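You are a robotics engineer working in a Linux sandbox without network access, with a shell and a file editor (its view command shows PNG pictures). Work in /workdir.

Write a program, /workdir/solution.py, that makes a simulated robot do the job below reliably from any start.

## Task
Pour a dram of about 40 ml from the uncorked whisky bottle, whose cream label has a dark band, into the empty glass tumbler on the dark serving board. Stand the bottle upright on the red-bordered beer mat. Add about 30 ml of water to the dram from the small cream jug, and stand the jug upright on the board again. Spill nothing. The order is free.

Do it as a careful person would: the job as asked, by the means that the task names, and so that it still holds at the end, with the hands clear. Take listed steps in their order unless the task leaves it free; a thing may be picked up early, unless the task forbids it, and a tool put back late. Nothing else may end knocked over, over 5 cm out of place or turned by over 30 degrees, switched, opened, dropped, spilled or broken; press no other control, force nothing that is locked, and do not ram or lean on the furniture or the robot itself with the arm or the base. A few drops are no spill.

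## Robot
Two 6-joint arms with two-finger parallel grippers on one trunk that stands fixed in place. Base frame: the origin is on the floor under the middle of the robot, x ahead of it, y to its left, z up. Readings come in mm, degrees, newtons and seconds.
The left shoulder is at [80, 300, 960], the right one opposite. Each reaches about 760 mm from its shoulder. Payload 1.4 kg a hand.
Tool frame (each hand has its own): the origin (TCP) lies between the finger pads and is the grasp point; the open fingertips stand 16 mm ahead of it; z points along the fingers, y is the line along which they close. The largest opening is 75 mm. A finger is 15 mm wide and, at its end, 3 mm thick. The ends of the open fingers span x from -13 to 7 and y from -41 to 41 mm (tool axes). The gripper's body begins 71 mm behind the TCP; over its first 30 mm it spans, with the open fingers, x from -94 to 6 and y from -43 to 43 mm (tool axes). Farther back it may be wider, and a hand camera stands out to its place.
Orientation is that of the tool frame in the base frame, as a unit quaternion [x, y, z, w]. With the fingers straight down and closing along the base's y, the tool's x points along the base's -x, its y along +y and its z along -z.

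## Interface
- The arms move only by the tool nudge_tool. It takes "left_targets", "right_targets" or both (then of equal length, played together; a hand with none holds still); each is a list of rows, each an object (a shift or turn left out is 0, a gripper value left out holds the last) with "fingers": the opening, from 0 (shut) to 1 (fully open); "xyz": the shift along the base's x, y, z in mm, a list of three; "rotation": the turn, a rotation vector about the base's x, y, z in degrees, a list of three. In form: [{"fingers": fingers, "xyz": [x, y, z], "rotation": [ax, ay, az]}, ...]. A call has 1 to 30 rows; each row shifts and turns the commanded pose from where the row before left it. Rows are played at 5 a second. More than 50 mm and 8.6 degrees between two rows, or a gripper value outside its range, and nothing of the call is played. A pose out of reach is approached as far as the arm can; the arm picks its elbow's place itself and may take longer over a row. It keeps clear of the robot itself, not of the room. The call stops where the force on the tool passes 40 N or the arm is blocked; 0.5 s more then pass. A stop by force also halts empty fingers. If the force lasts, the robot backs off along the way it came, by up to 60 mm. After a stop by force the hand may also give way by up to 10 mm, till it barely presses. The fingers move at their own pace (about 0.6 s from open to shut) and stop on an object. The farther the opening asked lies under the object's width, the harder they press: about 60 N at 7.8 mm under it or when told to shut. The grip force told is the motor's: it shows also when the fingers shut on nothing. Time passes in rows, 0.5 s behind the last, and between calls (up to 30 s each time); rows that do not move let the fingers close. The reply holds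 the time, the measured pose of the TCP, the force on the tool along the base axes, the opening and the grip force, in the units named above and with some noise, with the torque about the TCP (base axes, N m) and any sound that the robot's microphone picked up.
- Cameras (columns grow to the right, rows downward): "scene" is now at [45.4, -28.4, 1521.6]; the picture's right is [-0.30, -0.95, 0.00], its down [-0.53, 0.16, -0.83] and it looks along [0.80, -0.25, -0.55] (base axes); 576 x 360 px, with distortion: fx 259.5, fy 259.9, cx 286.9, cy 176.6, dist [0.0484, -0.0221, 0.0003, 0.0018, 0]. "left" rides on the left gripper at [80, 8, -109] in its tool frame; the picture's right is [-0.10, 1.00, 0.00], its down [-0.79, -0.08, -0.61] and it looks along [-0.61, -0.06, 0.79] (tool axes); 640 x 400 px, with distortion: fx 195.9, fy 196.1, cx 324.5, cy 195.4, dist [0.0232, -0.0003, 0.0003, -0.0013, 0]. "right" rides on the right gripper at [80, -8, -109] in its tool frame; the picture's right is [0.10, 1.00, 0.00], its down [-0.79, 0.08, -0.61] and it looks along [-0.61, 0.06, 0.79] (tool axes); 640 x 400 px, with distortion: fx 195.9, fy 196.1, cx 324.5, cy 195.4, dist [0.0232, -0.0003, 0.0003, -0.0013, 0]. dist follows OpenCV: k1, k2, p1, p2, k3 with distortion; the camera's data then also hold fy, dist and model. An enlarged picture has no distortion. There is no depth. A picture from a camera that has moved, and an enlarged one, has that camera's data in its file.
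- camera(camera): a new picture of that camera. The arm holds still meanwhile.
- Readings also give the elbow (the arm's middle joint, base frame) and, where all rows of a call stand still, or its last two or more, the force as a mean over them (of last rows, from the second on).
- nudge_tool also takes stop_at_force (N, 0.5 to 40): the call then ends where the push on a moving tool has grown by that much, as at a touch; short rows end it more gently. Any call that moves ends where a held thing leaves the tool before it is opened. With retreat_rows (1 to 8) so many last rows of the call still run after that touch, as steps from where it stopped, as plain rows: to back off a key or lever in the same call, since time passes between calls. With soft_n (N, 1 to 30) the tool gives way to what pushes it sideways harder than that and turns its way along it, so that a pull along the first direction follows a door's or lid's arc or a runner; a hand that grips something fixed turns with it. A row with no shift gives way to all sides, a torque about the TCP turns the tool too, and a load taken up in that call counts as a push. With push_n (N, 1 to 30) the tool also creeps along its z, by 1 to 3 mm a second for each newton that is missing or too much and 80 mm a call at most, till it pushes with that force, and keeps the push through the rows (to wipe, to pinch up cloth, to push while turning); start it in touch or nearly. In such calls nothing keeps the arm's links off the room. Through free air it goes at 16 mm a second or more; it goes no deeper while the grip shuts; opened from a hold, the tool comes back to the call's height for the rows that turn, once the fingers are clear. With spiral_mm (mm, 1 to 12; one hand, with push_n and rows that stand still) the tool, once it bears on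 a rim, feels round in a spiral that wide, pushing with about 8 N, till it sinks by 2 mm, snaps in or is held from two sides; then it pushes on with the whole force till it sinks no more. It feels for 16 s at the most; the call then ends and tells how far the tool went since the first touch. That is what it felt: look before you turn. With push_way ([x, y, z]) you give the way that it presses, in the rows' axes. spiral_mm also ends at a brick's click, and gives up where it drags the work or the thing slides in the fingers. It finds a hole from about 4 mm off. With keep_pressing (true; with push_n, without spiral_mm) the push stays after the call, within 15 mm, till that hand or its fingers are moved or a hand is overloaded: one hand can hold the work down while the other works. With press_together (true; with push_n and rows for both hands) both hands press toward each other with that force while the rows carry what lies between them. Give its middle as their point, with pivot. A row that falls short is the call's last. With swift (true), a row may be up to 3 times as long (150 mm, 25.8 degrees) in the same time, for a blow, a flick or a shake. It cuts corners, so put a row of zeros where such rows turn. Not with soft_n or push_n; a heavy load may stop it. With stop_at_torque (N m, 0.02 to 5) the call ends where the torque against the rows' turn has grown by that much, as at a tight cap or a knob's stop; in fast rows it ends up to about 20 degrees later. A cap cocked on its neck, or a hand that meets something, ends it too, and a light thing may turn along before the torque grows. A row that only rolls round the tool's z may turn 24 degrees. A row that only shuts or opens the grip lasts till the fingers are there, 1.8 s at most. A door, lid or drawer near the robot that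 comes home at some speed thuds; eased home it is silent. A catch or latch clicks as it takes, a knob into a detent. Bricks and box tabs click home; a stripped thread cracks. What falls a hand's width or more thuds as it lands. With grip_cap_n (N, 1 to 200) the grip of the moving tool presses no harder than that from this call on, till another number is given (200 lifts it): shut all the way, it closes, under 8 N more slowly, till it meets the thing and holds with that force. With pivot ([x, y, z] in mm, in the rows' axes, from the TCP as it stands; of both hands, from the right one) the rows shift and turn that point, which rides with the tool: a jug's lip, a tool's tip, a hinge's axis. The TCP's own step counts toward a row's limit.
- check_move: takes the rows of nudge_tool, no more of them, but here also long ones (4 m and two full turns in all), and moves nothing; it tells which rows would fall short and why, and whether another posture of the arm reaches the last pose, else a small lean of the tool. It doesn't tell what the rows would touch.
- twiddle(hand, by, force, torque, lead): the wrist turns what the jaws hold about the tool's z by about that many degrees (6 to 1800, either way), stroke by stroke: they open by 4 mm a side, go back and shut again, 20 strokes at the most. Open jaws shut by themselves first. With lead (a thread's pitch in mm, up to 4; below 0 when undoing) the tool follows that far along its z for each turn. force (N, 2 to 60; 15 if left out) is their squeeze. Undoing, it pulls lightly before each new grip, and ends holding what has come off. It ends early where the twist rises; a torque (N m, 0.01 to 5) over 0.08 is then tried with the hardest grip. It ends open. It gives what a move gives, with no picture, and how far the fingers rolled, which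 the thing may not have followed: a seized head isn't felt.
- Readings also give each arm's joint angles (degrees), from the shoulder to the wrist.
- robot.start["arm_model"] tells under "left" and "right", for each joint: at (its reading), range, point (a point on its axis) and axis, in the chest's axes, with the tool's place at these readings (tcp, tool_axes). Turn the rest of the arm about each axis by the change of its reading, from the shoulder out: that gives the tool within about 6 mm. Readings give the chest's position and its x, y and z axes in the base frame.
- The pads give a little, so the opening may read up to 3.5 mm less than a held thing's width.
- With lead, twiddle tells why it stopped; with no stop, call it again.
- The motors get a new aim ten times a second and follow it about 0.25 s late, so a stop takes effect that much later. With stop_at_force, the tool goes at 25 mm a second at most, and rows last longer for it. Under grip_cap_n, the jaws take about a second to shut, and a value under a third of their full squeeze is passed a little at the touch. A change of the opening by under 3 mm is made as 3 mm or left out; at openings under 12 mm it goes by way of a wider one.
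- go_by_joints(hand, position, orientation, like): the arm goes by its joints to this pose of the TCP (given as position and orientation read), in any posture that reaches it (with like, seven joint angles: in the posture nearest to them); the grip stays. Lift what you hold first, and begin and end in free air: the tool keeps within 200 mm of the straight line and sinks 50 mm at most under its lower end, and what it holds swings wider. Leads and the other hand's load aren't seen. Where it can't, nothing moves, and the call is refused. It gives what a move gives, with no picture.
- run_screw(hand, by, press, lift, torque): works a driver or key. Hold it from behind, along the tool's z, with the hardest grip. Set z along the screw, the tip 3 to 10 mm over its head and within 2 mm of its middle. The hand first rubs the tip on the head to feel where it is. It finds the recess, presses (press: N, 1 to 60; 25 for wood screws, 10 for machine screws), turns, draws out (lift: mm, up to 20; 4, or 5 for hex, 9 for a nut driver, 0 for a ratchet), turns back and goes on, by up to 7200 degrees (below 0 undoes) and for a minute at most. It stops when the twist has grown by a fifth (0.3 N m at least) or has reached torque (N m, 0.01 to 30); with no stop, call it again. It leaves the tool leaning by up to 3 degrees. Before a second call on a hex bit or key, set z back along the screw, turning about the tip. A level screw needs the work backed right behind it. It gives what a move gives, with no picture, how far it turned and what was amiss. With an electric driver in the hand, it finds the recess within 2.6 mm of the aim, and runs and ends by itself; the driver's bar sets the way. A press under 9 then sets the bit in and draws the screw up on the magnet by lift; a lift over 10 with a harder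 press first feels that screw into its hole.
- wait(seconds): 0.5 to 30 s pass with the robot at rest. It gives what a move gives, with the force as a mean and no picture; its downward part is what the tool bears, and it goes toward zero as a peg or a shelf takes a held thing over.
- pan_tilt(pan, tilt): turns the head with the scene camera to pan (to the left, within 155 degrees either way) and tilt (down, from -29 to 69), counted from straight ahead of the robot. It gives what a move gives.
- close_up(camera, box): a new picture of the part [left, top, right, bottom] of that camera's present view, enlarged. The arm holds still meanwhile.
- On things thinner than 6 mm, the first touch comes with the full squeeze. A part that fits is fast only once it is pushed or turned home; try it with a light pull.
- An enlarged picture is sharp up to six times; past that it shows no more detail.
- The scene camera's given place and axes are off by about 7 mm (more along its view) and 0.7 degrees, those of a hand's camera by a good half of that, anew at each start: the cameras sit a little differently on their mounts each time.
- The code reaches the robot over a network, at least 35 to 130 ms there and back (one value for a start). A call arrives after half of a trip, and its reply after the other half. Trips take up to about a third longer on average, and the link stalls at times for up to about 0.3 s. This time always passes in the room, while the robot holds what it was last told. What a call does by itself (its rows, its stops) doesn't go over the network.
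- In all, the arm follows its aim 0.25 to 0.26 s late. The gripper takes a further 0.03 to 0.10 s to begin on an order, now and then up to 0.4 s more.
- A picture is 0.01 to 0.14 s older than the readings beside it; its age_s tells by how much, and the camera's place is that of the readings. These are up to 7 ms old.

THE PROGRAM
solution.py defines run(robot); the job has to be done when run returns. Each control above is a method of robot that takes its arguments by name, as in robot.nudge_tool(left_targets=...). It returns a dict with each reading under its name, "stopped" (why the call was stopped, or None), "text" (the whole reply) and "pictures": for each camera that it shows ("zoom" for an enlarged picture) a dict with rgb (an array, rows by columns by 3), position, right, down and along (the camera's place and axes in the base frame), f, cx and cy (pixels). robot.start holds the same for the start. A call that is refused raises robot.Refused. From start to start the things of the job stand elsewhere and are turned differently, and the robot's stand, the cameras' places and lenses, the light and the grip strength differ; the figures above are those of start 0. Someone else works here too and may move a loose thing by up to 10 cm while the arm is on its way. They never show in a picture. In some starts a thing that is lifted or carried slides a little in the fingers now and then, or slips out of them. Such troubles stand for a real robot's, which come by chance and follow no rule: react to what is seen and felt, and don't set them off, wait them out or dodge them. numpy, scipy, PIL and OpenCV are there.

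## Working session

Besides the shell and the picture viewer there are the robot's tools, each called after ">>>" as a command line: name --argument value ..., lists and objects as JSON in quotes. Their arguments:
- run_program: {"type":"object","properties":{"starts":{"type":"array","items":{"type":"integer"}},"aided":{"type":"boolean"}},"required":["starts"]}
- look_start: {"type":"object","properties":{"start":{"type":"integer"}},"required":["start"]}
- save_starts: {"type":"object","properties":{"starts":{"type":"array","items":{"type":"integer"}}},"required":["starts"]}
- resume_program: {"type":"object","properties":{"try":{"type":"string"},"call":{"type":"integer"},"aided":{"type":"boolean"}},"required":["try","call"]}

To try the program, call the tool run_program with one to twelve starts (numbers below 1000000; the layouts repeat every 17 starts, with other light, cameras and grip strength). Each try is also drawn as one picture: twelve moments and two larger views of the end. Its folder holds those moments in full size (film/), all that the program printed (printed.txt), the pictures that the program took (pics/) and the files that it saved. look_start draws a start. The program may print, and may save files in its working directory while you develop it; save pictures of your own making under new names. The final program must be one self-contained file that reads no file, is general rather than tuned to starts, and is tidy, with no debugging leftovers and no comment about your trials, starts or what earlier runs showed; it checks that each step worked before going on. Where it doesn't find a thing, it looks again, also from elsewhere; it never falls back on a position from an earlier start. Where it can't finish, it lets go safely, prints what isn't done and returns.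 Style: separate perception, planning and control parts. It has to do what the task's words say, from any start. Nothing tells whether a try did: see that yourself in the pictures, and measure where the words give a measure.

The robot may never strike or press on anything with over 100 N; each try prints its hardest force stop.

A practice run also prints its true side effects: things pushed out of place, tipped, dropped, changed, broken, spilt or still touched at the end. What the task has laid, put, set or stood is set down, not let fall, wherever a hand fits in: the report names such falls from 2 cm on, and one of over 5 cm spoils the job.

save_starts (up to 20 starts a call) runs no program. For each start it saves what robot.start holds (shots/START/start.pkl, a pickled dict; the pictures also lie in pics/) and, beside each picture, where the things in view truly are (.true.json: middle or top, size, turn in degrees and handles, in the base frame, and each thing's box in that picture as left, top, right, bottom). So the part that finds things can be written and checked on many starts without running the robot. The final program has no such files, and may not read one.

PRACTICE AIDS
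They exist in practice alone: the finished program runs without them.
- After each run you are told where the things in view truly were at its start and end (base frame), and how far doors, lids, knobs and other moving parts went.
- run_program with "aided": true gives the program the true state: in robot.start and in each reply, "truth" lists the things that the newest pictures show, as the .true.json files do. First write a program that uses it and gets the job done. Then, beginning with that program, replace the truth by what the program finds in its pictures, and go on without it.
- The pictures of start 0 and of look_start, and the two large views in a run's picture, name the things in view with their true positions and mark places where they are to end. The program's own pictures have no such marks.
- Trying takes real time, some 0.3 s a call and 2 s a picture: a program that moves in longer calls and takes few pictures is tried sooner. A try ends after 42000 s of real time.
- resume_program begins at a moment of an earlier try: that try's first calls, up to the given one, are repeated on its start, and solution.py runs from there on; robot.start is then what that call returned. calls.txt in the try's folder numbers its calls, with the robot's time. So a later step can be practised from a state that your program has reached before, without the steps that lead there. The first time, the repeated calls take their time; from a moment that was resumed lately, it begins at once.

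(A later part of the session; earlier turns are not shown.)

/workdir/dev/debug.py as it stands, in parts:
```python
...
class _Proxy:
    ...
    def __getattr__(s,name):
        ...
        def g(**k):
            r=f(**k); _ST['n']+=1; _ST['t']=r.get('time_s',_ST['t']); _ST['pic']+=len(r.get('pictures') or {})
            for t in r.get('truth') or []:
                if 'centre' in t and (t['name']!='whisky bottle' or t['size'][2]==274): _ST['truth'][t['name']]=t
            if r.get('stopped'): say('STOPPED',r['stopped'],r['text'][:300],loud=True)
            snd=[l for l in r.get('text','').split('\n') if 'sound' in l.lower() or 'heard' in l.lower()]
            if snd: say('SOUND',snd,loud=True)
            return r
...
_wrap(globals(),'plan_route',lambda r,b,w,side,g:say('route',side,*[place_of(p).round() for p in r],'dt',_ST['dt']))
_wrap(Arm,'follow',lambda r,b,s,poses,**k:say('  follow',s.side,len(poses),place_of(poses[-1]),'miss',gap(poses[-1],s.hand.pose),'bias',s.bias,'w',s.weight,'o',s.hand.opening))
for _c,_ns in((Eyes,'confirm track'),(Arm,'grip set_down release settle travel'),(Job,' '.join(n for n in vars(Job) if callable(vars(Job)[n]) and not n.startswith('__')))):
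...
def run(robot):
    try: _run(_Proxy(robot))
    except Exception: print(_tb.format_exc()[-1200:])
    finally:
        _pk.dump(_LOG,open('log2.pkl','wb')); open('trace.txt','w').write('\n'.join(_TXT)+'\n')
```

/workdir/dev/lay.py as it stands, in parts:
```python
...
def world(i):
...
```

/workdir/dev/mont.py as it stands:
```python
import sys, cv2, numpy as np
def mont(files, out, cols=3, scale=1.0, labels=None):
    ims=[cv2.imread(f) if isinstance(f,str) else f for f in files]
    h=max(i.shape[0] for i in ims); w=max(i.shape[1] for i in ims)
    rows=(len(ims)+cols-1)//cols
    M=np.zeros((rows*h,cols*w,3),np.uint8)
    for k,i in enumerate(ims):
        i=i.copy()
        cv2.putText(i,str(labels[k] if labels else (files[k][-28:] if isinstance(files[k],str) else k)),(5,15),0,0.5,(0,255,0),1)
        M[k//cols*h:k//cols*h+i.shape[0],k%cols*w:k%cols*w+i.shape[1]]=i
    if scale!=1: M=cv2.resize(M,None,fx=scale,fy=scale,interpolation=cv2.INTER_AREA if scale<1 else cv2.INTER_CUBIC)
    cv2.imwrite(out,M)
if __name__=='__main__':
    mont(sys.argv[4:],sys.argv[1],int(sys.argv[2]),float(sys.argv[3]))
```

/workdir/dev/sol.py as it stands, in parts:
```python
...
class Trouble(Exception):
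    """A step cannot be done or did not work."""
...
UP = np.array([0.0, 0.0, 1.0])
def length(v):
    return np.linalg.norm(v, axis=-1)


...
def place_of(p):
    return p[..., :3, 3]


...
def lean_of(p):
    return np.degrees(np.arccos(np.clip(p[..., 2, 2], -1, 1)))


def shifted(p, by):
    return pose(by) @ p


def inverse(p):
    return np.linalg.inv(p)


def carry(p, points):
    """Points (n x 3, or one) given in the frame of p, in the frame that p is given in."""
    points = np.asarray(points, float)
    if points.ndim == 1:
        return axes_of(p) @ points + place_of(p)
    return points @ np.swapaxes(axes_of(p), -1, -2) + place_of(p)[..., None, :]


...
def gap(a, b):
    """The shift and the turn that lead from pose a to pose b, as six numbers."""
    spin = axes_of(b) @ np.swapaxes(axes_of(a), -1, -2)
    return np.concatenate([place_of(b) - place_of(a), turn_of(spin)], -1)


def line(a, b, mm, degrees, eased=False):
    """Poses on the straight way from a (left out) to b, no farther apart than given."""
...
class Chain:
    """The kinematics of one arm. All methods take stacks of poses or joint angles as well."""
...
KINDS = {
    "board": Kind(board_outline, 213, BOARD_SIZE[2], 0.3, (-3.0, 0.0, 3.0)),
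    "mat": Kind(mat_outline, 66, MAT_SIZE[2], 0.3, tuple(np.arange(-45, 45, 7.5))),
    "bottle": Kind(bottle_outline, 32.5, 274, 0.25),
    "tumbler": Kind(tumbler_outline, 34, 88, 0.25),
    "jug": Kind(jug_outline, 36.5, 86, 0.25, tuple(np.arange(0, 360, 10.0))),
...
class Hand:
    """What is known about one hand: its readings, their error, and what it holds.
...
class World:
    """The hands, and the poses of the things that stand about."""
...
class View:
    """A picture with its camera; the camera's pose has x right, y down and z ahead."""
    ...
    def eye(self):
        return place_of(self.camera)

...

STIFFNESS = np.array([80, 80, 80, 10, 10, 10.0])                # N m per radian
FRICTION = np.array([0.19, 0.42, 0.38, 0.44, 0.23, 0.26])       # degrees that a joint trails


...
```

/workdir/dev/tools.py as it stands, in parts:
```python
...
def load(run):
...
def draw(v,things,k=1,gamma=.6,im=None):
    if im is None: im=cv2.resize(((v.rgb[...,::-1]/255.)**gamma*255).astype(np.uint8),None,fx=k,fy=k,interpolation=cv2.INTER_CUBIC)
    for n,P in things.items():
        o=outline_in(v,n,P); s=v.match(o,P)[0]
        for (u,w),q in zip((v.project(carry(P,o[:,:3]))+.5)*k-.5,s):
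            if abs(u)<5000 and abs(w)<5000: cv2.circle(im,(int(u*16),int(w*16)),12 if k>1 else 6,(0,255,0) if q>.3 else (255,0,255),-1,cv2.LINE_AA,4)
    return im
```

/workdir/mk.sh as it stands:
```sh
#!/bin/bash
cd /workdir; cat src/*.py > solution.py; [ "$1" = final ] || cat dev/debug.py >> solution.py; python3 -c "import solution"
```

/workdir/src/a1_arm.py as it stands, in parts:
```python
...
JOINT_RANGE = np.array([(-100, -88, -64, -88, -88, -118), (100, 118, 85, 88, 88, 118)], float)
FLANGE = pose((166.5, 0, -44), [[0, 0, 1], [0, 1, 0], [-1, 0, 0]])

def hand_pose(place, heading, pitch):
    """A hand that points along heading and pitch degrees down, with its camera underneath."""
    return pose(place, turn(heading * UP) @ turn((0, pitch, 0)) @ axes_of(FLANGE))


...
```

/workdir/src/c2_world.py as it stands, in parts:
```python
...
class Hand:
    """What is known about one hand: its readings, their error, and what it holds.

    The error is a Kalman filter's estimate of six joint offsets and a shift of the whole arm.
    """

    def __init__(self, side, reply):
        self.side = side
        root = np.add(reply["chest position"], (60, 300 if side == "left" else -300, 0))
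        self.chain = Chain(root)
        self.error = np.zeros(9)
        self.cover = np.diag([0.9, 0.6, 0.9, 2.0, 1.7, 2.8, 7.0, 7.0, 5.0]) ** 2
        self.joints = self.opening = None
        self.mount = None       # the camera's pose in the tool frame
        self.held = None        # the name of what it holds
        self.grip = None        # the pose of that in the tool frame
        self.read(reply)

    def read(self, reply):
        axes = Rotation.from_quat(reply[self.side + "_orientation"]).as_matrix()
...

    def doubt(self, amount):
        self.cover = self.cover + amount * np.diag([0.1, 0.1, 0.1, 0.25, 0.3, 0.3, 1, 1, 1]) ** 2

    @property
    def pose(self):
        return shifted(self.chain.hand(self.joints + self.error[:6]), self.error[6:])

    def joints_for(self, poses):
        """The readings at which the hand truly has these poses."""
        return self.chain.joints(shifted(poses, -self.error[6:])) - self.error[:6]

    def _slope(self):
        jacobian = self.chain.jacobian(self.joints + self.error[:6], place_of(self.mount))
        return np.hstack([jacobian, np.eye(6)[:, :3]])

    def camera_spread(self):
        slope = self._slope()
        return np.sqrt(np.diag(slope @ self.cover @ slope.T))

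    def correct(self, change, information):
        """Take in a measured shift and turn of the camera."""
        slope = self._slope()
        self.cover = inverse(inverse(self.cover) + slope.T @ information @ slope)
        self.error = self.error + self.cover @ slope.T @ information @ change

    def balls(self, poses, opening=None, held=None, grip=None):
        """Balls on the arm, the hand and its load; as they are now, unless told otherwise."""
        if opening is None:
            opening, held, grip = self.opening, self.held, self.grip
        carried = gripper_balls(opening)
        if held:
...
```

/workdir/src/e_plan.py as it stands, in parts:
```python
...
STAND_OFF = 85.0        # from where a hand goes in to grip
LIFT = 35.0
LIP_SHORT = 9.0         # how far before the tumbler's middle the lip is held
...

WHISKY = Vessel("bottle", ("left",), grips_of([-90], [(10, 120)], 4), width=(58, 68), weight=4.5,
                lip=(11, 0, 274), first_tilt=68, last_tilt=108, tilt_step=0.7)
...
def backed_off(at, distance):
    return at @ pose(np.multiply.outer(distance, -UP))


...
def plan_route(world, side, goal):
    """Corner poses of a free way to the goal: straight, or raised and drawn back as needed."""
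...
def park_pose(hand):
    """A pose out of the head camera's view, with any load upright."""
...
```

```bash
cd /workdir; cut -c1-170 runs/013_start5/trace.txt | head -70
cat > dev/v.py <<'E'
from tools import *
def load2(run):
    run=sorted(glob.glob('/workdir/runs/'+run))[-1]
    L=pickle.load(open(run+'/log2.pkl','rb'))
    files=sorted((f for f in glob.glob(run+'/pics/*.png') if '/000_' not in f),key=lambda f:int(os.path.basename(f).split('_')[0]))
    for l in L: l['file']=files[l['pic']-1] if l['pic']<=len(files) else None
    return L
def view(l): return View(cv2.imread(l['file'])[...,::-1].copy(),l['camera'],l['focal'],l['centre'],l['dist'])
def getworld(l):
    d=pickle.loads(l['world']); w=World.__new__(World); w.room_yaw=d['yaw']; w.things=d['things']; w.hands={}
    for k,h in d['hands'].items():
        H=Hand.__new__(Hand); vars(H).update(h); H.chain=Chain((60,300 if k=='left' else -300,960)); w.hands[k]=H
    return w
if __name__=='__main__':
    L=load2(sys.argv[1]); pats=sys.argv[4:]; raw='raw' in pats
    def ok(l,p):
        if '-' in p: a,b=p.split('-'); return int(a)<=l['n']<=int(b)
        return p==str(l['n']) if p.isdigit() else l['tag'].endswith(p)
    sel=[l for l in L if any(ok(l,p) for p in pats)]
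    mont([draw(view(l),{} if raw else l['things'],gamma=.75) for l in sel],'m1.png',int(sys.argv[2]),float(sys.argv[3]),[f"{l['n']} {l['cam']} {l['tag'][-30:]}" for l in sel])
E
cd dev; python3 v.py '013*' 3 0.8 14-33
```

```text
  0    0.0 > begin
  1    4.3   follow left 18 [ 300.  360. 1080.] miss [-0.4 -0.7 -0.2 -0.1  0.   0.1] bias [-0.1 -0.1  0.1 -0.  -0.  -0.2] w 0.00 o 75.10
  2    8.5   follow right 18 [ 300. -360. 1080.] miss [-1.  -0.3 -0.2 -0.2  0.2 -0.1] bias [ 0.  -0.  -0.   0.2 -0.2  0. ] w 0.00 o 75.10
  4    9.6 > look_round
  8    9.6 search board [ 652.9 -167.2  903. ] y0 l0.0 0.64 1.00 dt 0.74
  8    9.6 search jug [ 598.7 -135.   931. ] y92 l0.0 0.82 1.00 dt 0.32
  8    9.6 search bottle [705.8 118.2 903. ] y-0 l0.0 0.53 1.00 dt 0.42
  8    9.6 search jar [ 615.3 -295.3  931. ] y-0 l0.0 0.66 1.00 dt 0.25
  8    9.6 search tumbler [617.2 -21.9 931. ] y-0 l0.0 0.60 1.00 dt 0.19
  8    9.6 search dasher [ 712.5 -103.2  931. ] y-0 l0.0 0.56 0.88 dt 0.16
  8    9.6 search mat [565.5 214.7 903. ] y-1 l0.0 0.91 1.00 dt 0.63
  9    9.6 locate left [ 2.8 -2.1  0.2 -2.1 -0.2  0.2] err [ 0.   0.1  0.1 -0.  -1.7 -1.2  1.5  3.2 -0.1] w/ None dt 0.33
 10    9.6 locate right [ 3.3 -3.1 -0.6 -1.4 -0.5  0.5] err [ 0.   0.   0.  -0.7 -0.7 -1.   1.2  0.6 -1. ] w/ None dt 0.28
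 10    9.6 take left [ 709.5  117.  1022.3] h-18 p10 d -90  dt 0.02
 10    9.6 > pick_up
 10    9.6 route left [ 630.  143. 1037.] [ 630.  143. 1037.] dt 0.13
 11   18.4   follow left 19 [ 629.9  142.9 1037.1] miss [-1.9  1.9  0.1  0.4  0.2  0. ] bias [ 0.  -0.5  0.5  0.2 -0.1  0. ] w 0.00 o 75.10
 12   18.4 locate left [ 3.9  4.9 -2.8  0.7  0.4  0.3] err [ 0.7  0.2 -0.1  0.8 -2.  -0.5  4.2  1.5 -1.1] w/ None dt 0.18
 13   18.4 fit bottle [-1.3 -0.8  0.   0.   0.   0. ] score 0.58 [('l', 0.58, 0.79)] dt 0.08
 14   20.7   follow left 7 [ 666.2  129.9 1030.1] miss [ 1.2  0.3  0.7 -0.1 -0.1  0.1] bias [ 0.  -0.3  0.2  0.2  0.  -0.1] w 0.00 o 75.10
 15   20.7 locate left [ 1.  -0.7  0.3  0.1 -0.2 -0.1] err [ 0.7  0.2 -0.2  0.6 -2.  -0.3  4.7  1.  -1.5] w/ None dt 0.14
 16   20.7 fit bottle [ 0.3 -0.   0.   0.   0.   0. ] score 0.62 [('l', 0.62, 0.51)] dt 0.06
 17   23.1   follow left 7 [ 708.6  116.1 1022.3] miss [-1.3  1.7  1.5  0.1 -0.6 -0. ] bias [ 0.1 -0.8  1.1 -0.6 -0.   0.1] w 0.00 o 75.10
 18   24.0   follow left 2 [ 708.6  116.1 1022.3] miss [ 1.3  0.1 -1.3  0.3  0.  -0.1] bias [ 0.1 -0.5  0.7 -0.5 -0.1  0.3] w 0.00 o 75.10
 19   24.8   follow left 1 [ 708.6  116.1 1022.3] miss [ 1.7  0.6  0.5 -0.3 -0.2 -0.1] bias [ 0.2 -0.3  0.4 -0.6 -0.3  0.1] w 0.00 o 75.10
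 20   25.8   follow left 2 [ 708.6  116.1 1022.3] miss [ 0.6 -0.1 -2.2  0.1  0.2  0.1] bias [ 0.2 -0.   0.2 -0.5 -0.2  0.2] w 0.00 o 75.10
 21   26.8   follow left 2 [ 708.6  116.1 1022.3] miss [-0.4 -0.5 -4.3  0.2  0.4 -0.2] bias [ 0.2  0.2  0.3 -0.4 -0.3  0.2] w 0.00 o 75.10
 22   27.8   follow left 2 [ 708.6  116.1 1022.3] miss [ 0.1 -1.5 -2.  -0.2  0.3  0.3] bias [ 0.   0.4  0.2 -0.3 -0.  -0. ] w 0.00 o 75.10
 23   27.8 > grip
 25   31.0   follow left 6 [ 709.   115.8 1025. ] miss [-0.4  0.8 -1.9 -0.1 -0.1  0.3] bias [ 0.   0.3  0.7 -0.8  0.3 -0.1] w 4.50 o 64.70
 26   32.8   follow left 6 [ 709.   115.8 1055. ] miss [ -2.1  -0.4 -14.9   0.9   2.1  -0.4] bias [0.  0.8 1.  0.3 0.  0.1] w 4.50 o 64.70
 27   32.8 locate left [-0.1 -1.4 -5.9 -0.   0.7  0.2] err [ 0.6  0.4 -0.   0.9 -1.8 -0.6  5.3 -0.2 -2.5] w/ bottle dt 0.12
 30   32.8 fit bottle [-1.2 -1.   1.8 -0.3  0.5  2.3] score 0.49 [('s', 0.51, 0.76), ('l', 0.46, 0.27), ('r', 0, 0.0)] dt 0.13
 30   32.8 > pour
 30   32.8 pour 246.00 0 [45.8 24.2 20.7 17.4 17.1 16.7 16.3] dt 0.01
 30   32.8 watch [ 486.5  -66.4 1051.8] h22 p22 dt 0.43
 30   32.8 route right [ 487.  -66. 1052.] [ 487.  -66. 1052.] dt 0.12
 31   38.0   follow right 17 [ 486.5  -66.4 1051.8] miss [ 0.3  1.2 -2.3 -0.   0.3  0.1] bias [ 0.1  0.3 -0.1  0.2 -0.2  0.2] w 0.00 o 75.10
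 32   38.0 locate right [-1.3  1.8 -2.2 -0.6 -0.   0.1] err [-0.   0.4  0.1 -0.9 -0.8 -1.5 -1.2  2.6 -0.3] w/ None dt 0.24
 32   38.0 route left [ 686.  122. 1074.] [ 686.  122. 1024.] dt 0.24
 33   41.5 STOPPED stopped in row 10 (left hand): the held thing left the tool; the commanded pose is now the measured one time_s: 41.5
left_position: [691.6, 103.0, 1128.8]
left_orientation: [0.237, 0.662, 0.047, 0.709]
left_wrist_force: [-0.8, -0.8, -0.5]
left_ft_torque: [0.03, 0.05, -0.02]
left_opening: 29.3
left_grasp_force: 60.1
left_joint angles: [19.8, 34.6, 0.0, 71.7, -16.9, 93.9, -23.5]
left_elbow: [220.4, 242.
 33   41.5 TROUBLE pour/travel/follow the left hand lost its load
```

View /workdir/dev/m1.png

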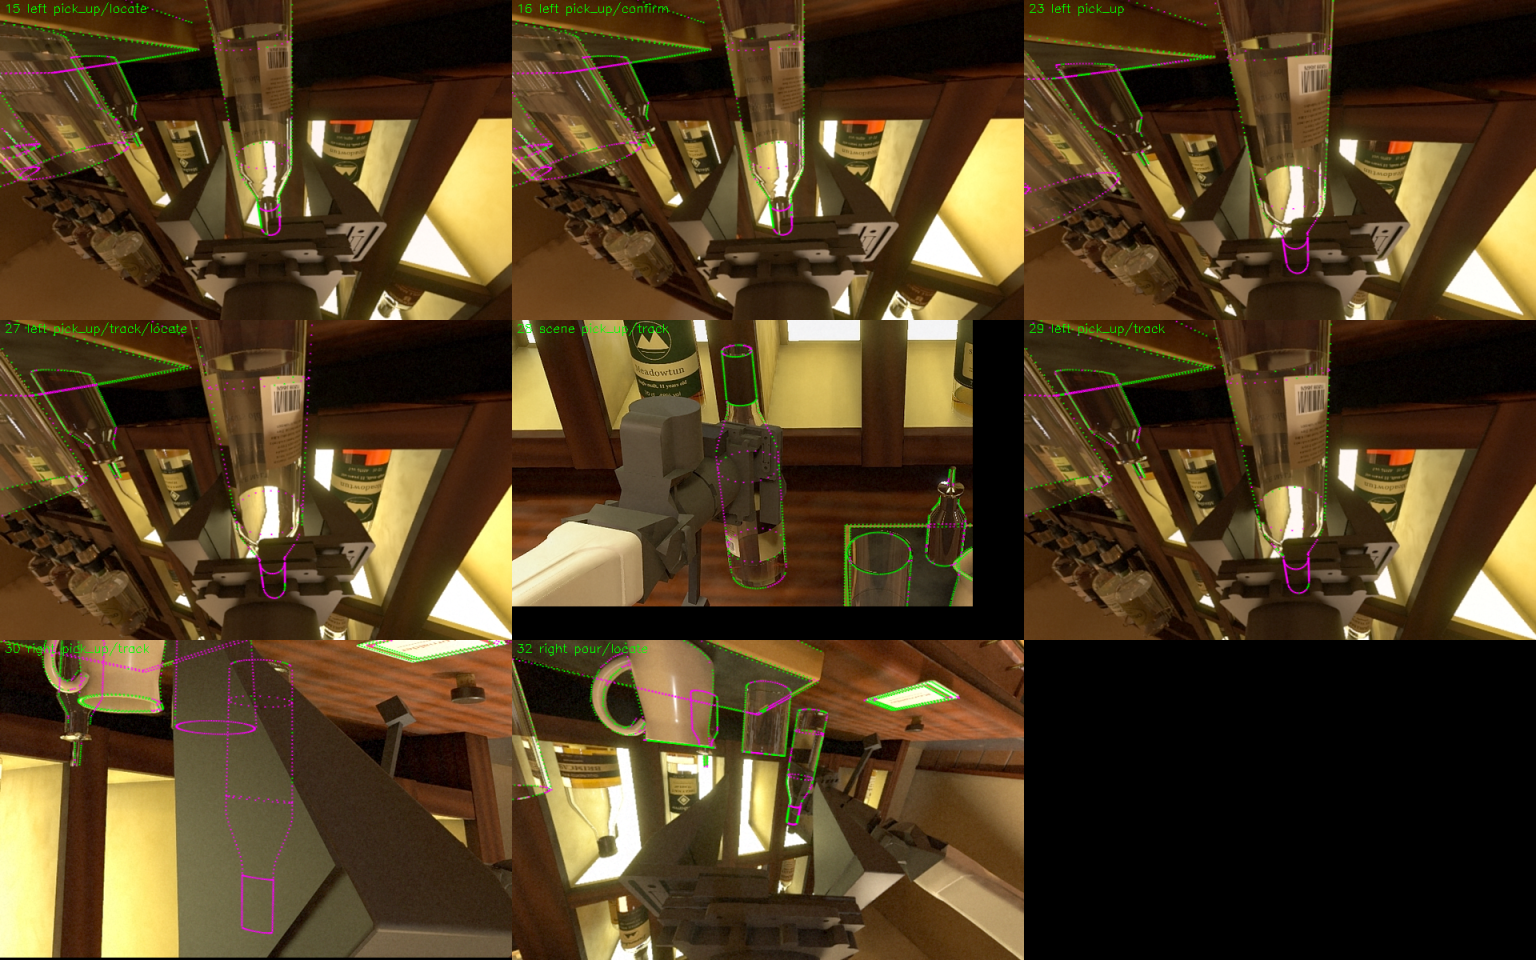

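View /workdir/runs/013_start5/film.png

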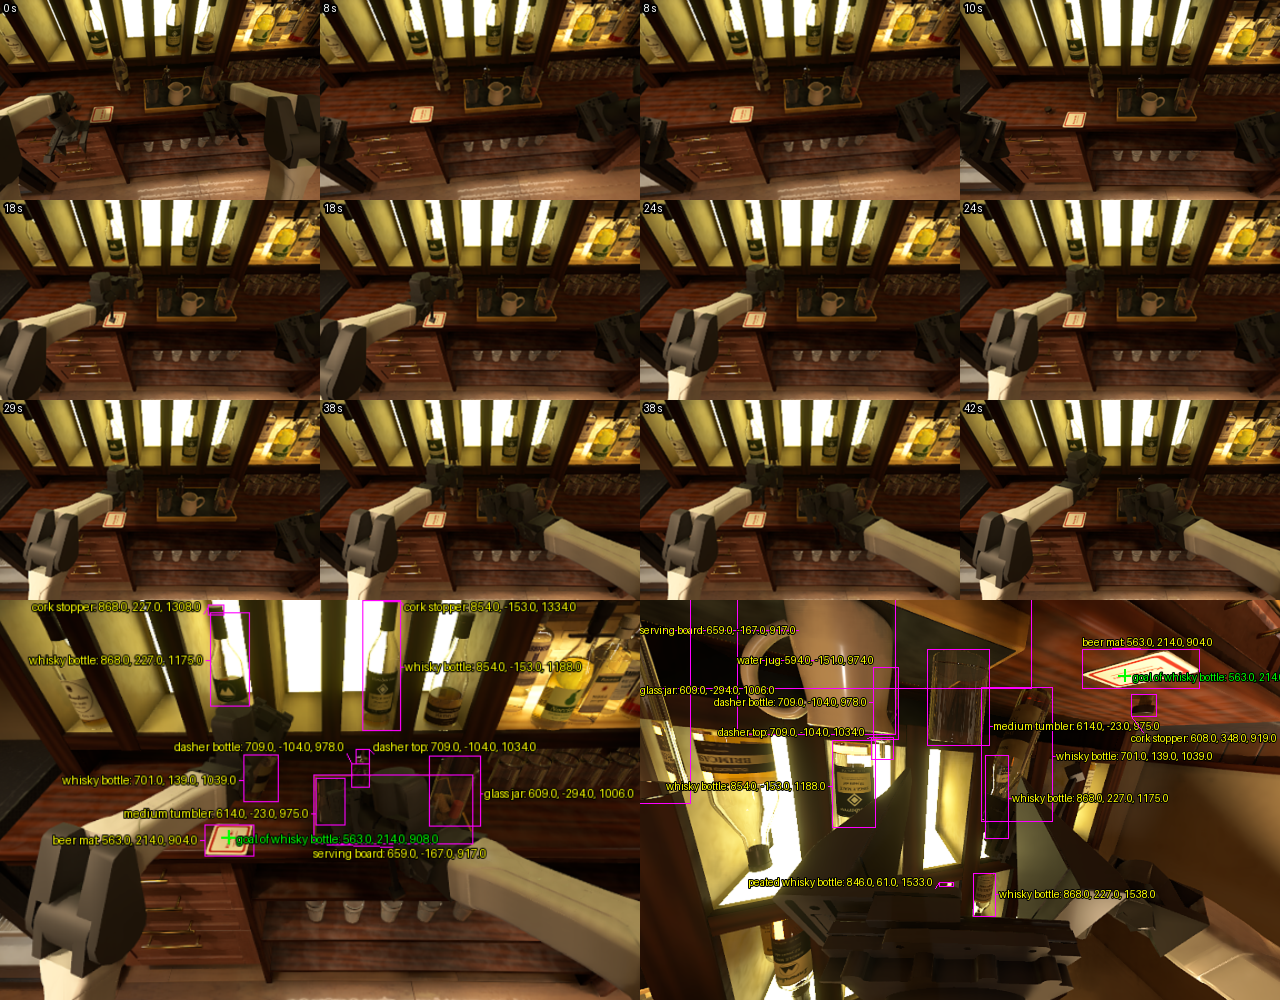

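```bash
cd /workdir; python3 - <<'E'
s=open('src/c2_world.py').read()
s=s.replace('''    The error is a Kalman filter's estimate of six joint offsets and a shift of the whole arm.
''','''    The error is a Kalman filter's estimate of six joint offsets, a shift of the whole arm and
    the share by which the arm sags more under a load than the readings tell.
''')
s=s.replace('''        self.error = np.zeros(9)
        self.cover = np.diag([0.9, 0.6, 0.9, 2.0, 1.7, 2.8, 7.0, 7.0, 5.0]) ** 2
''','''        self.error = np.r_[np.zeros(9), 0.1]
        self.cover = np.diag([0.9, 0.6, 0.9, 2.0, 1.7, 2.8, 7.0, 7.0, 5.0, 0.06]) ** 2
''')
s=s.replace('''        self.read(reply)

    def read''','''        self.weight = 0.0       # the part of its weight that the hand bears
        self.read(reply)

    def read''')
a=s.index('    def doubt'); b=s.index('    def camera_spread')
s=s[:a]+'''    def doubt(self, amount):
        drift = np.array([0.1, 0.1, 0.1, 0.25, 0.3, 0.3, 1, 1, 1, 0])
        self.cover = self.cover + amount * np.diag(drift ** 2)

    def sag(self, joints):
        """The joints' give under one newton of the load."""
        if not self.held:
            return np.zeros_like(joints)
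        middle = carry(self.grip, 0.4 * KINDS[self.held].height * UP)
        levers = np.degrees(self.chain.jacobian(joints, middle)[..., 2, :]) / 1000
        return -np.degrees(levers / STIFFNESS)

    @property
    def flex(self):
        return self.error[9]

    @property
    def pose(self):
        joints = self.joints + self.error[:6] + self.flex * self.weight * self.sag(self.joints)
        return shifted(self.chain.hand(joints), self.error[6:9])

    def joints_for(self, poses):
        """The readings at which the empty hand truly has these poses."""
        return self.chain.joints(shifted(poses, -self.error[6:9])) - self.error[:6]

    def _slope(self):
        jacobian = self.chain.jacobian(self.joints + self.error[:6], place_of(self.mount))
        return np.c_[jacobian, np.eye(6)[:, :3], jacobian @ self.sag(self.joints) * self.weight]

'''+s[b:]
open('src/c2_world.py','w').write(s)
s=open('src/a1_arm.py').read()
s=s.replace('''FLANGE =''','''STIFFNESS = np.array([80, 80, 80, 10, 10, 10.0])                # N m per radian
FRICTION = np.array([0.19, 0.42, 0.38, 0.44, 0.23, 0.26])       # degrees that a joint trails
FLANGE =''',1)
open('src/a1_arm.py','w').write(s)
s=open('src/e_plan.py').read()
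s=s.replace('LIFT = 35.0','LIFT = 60.0').replace('weight=4.5','weight=5.5')
open('src/e_plan.py','w').write(s)
E
cat > src/f_control.py <<'E'
# ======================================================================================
# Control
# ======================================================================================

class Arm:
    """Moves one hand to true poses, making up for the soft joints' sag and friction."""

    def __init__(self, robot, world, side):
        self.robot, self.world, self.side = robot, world, side
        self.hand = world.hands[side]
        self.command = self.hand.chain.hand(self.hand.joints)
        self.bias = np.zeros(6)         # what the joints were last seen to miss their aim by
        self.empty_bias = self.bias
        self.moving = np.zeros(6)       # the way each joint last went

    def _play(self, rows):
        for first in range(0, len(rows), 30):
            reply = self.robot.nudge_tool(**{self.side + "_targets": rows[first:first + 30]})
            for hand in self.world.hands.values():
                hand.read(reply)
            if reply["stopped"]:
                self.command = self.hand.chain.hand(self.hand.joints)
                raise Trouble(f"the {self.side} hand was {reply['stopped']}")

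    def follow(self, poses, weight=None, rest=2, touching=False):
        """Go through the poses, one a row, while the load that is borne changes to weight."""
        hand = self.hand
        joints, reached = hand.joints_for(poses), hand.joints
        weight = hand.weight if weight is None else weight
        weights = np.linspace(hand.weight, weight, len(poses) + 1)[1:]
        sags = weights[:, None] * hand.sag(joints)
        rows = []
        for aim, load, sag in zip(joints - hand.flex * sags, weights, sags):
            moves = np.abs(aim - reached) > 0.07
            self.moving = np.where(moves, np.sign(aim - reached), self.moving)
            reached = np.where(moves, aim, reached)
            lead = FRICTION * (1 + 0.07 * load * np.array([0, 1, 1, 1, 0, 0])) * self.moving
            for step in line(self.command, hand.chain.hand(aim + lead - sag - self.bias), 45, 8):
                change = gap(self.command, step).tolist()
                rows.append({"xyz": change[:3], "rotation": change[3:]})
                self.command = step
        hand.weight = weight
        self._play(rows + [{}] * rest)
        if rest and not touching:
            self.bias = self.bias + np.clip(0.8 * (hand.joints - reached), -3, 3)

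    def go(self, *corners, pace=1.0, **how):
        pace *= 0.7 if self.hand.held else 1.0
        route = [self.hand.pose, *corners]
        self.follow(np.vstack([line(a, b, 35 * pace, 7 * pace, eased=True)
                               for a, b in zip(route, route[1:])]), **how)

    def settle(self, goal, within=1.5):
        for _ in range(5):
            miss = gap(self.hand.pose, goal)
            if length(miss[:3]) < within and length(miss[3:]) < 0.4 * within:
                return
            self.go(goal, pace=0.4)
        if length(gap(self.hand.pose, goal)[:3]) > within + 5:
            raise Trouble(f"the {self.side} hand does not get to its aim")

    def travel(self, goal, within=4.0):
        if length(gap(self.hand.pose, goal)) > within:
            self.go(*plan_route(self.world, self.side, goal))
            self.settle(goal, within)

    def rise_from_start(self):
        """Come up from in front of the counter's edge."""
        park = park_pose(self.hand)
        self.go(hand_pose((285, place_of(park)[1], 960), 0, 90), park)

    def grip(self, vessel, grip):
        """Shut the fingers on a vessel that stands between them, and lift it."""
        hand = self.hand
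        self._play([{"fingers": 0.8}, {"fingers": 0.0}, {}])
        if not vessel.width[0] <= hand.opening <= vessel.width[1]:
            raise Trouble(f"the fingers did not shut on the {vessel.name}'s body")
        del self.world.things[vessel.name]
        hand.held, hand.grip, self.empty_bias = vessel.name, grip, self.bias
        start = hand.pose
        self.follow(line(start, shifted(start, 5 * UP), 1, 1), weight=vessel.weight, rest=0)
        self.go(shifted(start, LIFT * UP), pace=0.4)
        sag = hand.sag(hand.joints)
        more = sag @ (self.bias - self.empty_bias) / (sag @ sag)
        hand.weight, self.bias = hand.weight + more / 0.8, self.bias - more * sag
        self.settle(shifted(start, LIFT * UP), 4)

    def set_down(self, stand):
        """Lower the load till the surface has taken its weight over."""
        hand = self.hand
        goal = stand @ inverse(hand.grip)
        near = shifted(goal, 8 * UP)
        self.go(near, pace=0.3)
        self.settle(near)
        self.follow(line(near, goal, 1.5, 1), rest=0)
        self.bias = (self.bias + self.empty_bias) / 2
        self.follow(line(goal, shifted(goal, -1.5 * UP), 0.2, 1), weight=0.0, touching=True)
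        rest = hand.pose @ hand.grip
        if abs(gap(rest, stand)[2]) > 12 or lean_of(rest) > 6:
            raise Trouble(f"the {hand.held} does not come to stand")

    def release(self):
        """Open the fingers and draw them back."""
        hand = self.hand
        hand.held, hand.weight = None, 0.0
        self.moving, self.bias = np.zeros(6), self.empty_bias
        self.follow(hand.pose[None], rest=0)
        self._play([{"fingers": 1.0}, {}])
        self.go(backed_off(hand.pose, STAND_OFF), pace=0.35)


E
sed -i "s/'w',s.weight/'w',s.hand.weight/; s/r\['text'\]\[:300\],//; s/print(_tb.format_exc()\[-1200:\])/print(_tb.format_exc()[-500:])/" dev/debug.py; sed -i 's/^    except Exception: print/    except Trouble: pass\n    except Exception: print/' dev/debug.py; ./mk.sh
```

```text
(no output)
```

>>> run_program --starts '[5,2,4]' --aided true

```text
start 5: the program ran to its end; ended at 311 s after 327 calls; force stops 0; side effects: none; picture: runs/014_start5/film.png
truly, at the start (base frame, mm): 
truly, at the end (base frame, mm): whisky bottle middle [562.0, 216.0, 1042.0], turned 31.0 degrees; medium tumbler middle [614.0, -23.0, 975.0], turned 160.0 degrees; beer mat middle [563.0, 214.0, 904.0], turned -1.0 degrees; water jug middle [610.0, -145.0, 974.0], turned -48.0 degrees; serving board top [659.0, -167.0, 931.0], turned -90.0 degrees; glass jar middle [609.0, -294.0, 1006.0], turned -90.0 degrees; cork stopper middle [608.0, 348.0, 919.0], turned -90.0 degrees; serving board middle [659.0, -167.0, 917.0], turned -90.0 degrees
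truly, parts that move: top bar drawer slides from 0 (shut) to 415 (open) mm: 0 at the start, 0 to 0 on the way, 0 at the end
onset 93.9000000000001
onset 46.0

start 2: the program ran to its end; ended at 274 s after 306 calls; force stops 0; side effects: spilled 5 ml or g; something was spilt; picture: runs/014_start2/film.png
truly, at the start (base frame, mm): whisky bottle middle [628.0, 171.0, 1040.0], turned 38.0 degrees; medium tumbler middle [543.0, -18.0, 975.0], turned -69.0 degrees; beer mat middle [505.0, 265.0, 904.0], turned -165.0 degrees; water jug middle [567.0, -167.0, 974.0], turned -97.0 degrees; cork stopper middle [513.0, 357.0, 919.0], turned -84.0 degrees; glass jar middle [579.0, -282.0, 1006.0], turned -84.0 degrees; serving board middle [616.0, -151.0, 917.0], turned -84.0 degrees; top bar drawer middle [646.0, 516.0, 752.0], slid to 0.0 (shut 0.0, open 415.0); dasher bottle middle [659.0, -83.0, 978.0], turned -84.0 degrees; dasher top middle [659.0, -83.0, 1034.0], turned -84.0 degrees
truly, at the end (base frame, mm): whisky bottle middle [504.0, 267.0, 1042.0], turned 42.0 degrees; medium tumbler middle [543.0, -18.0, 975.0], turned -69.0 degrees; beer mat middle [505.0, 265.0, 904.0], turned -165.0 degrees; water jug middle [566.0, -171.0, 974.0], turned -50.0 degrees; cork stopper middle [513.0, 357.0, 919.0], turned -84.0 degrees; glass jar middle [579.0, -282.0, 1006.0], turned -84.0 degrees; serving board middle [616.0, -151.0, 917.0], turned -84.0 degrees
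truly, parts that move: top bar drawer slides from 0 (shut) to 415 (open) mm: 0 at the start, 0 to 0 on the way, 0 at the end
onset 94.60000000000011
onset 44.0

start 4: the program ran to its end; ended at 267 s after 286 calls; force stops 0; side effects: none; picture: runs/014_start4/film.png
truly, at the start (base frame, mm): 
truly, at the end (base frame, mm): whisky bottle middle [537.0, 202.0, 1042.0], turned 138.0 degrees; medium tumbler middle [555.0, -79.0, 975.0], turned -103.0 degrees; beer mat middle [539.0, 203.0, 904.0], turned 28.0 degrees; water jug middle [552.0, -211.0, 974.0], turned -143.0 degrees; serving board top [592.0, -200.0, 931.0], turned -89.0 degrees; glass jar middle [545.0, -328.0, 1006.0], turned -89.0 degrees; cork stopper middle [531.0, 314.0, 919.0], turned -89.0 degrees; serving board middle [592.0, -200.0, 917.0], turned -89.0 degrees; dasher top middle [641.0, -136.0, 1034.0], turned -89.0 degrees; dasher bottle middle [641.0, -136.0, 978.0], turned -89.0 degrees
truly, parts that move: top bar drawer slides from 0 (shut) to 415 (open) mm: 0 at the start, 0 to 0 on the way, 0 at the end
onset 93.2000000000001
onset 36.0
```

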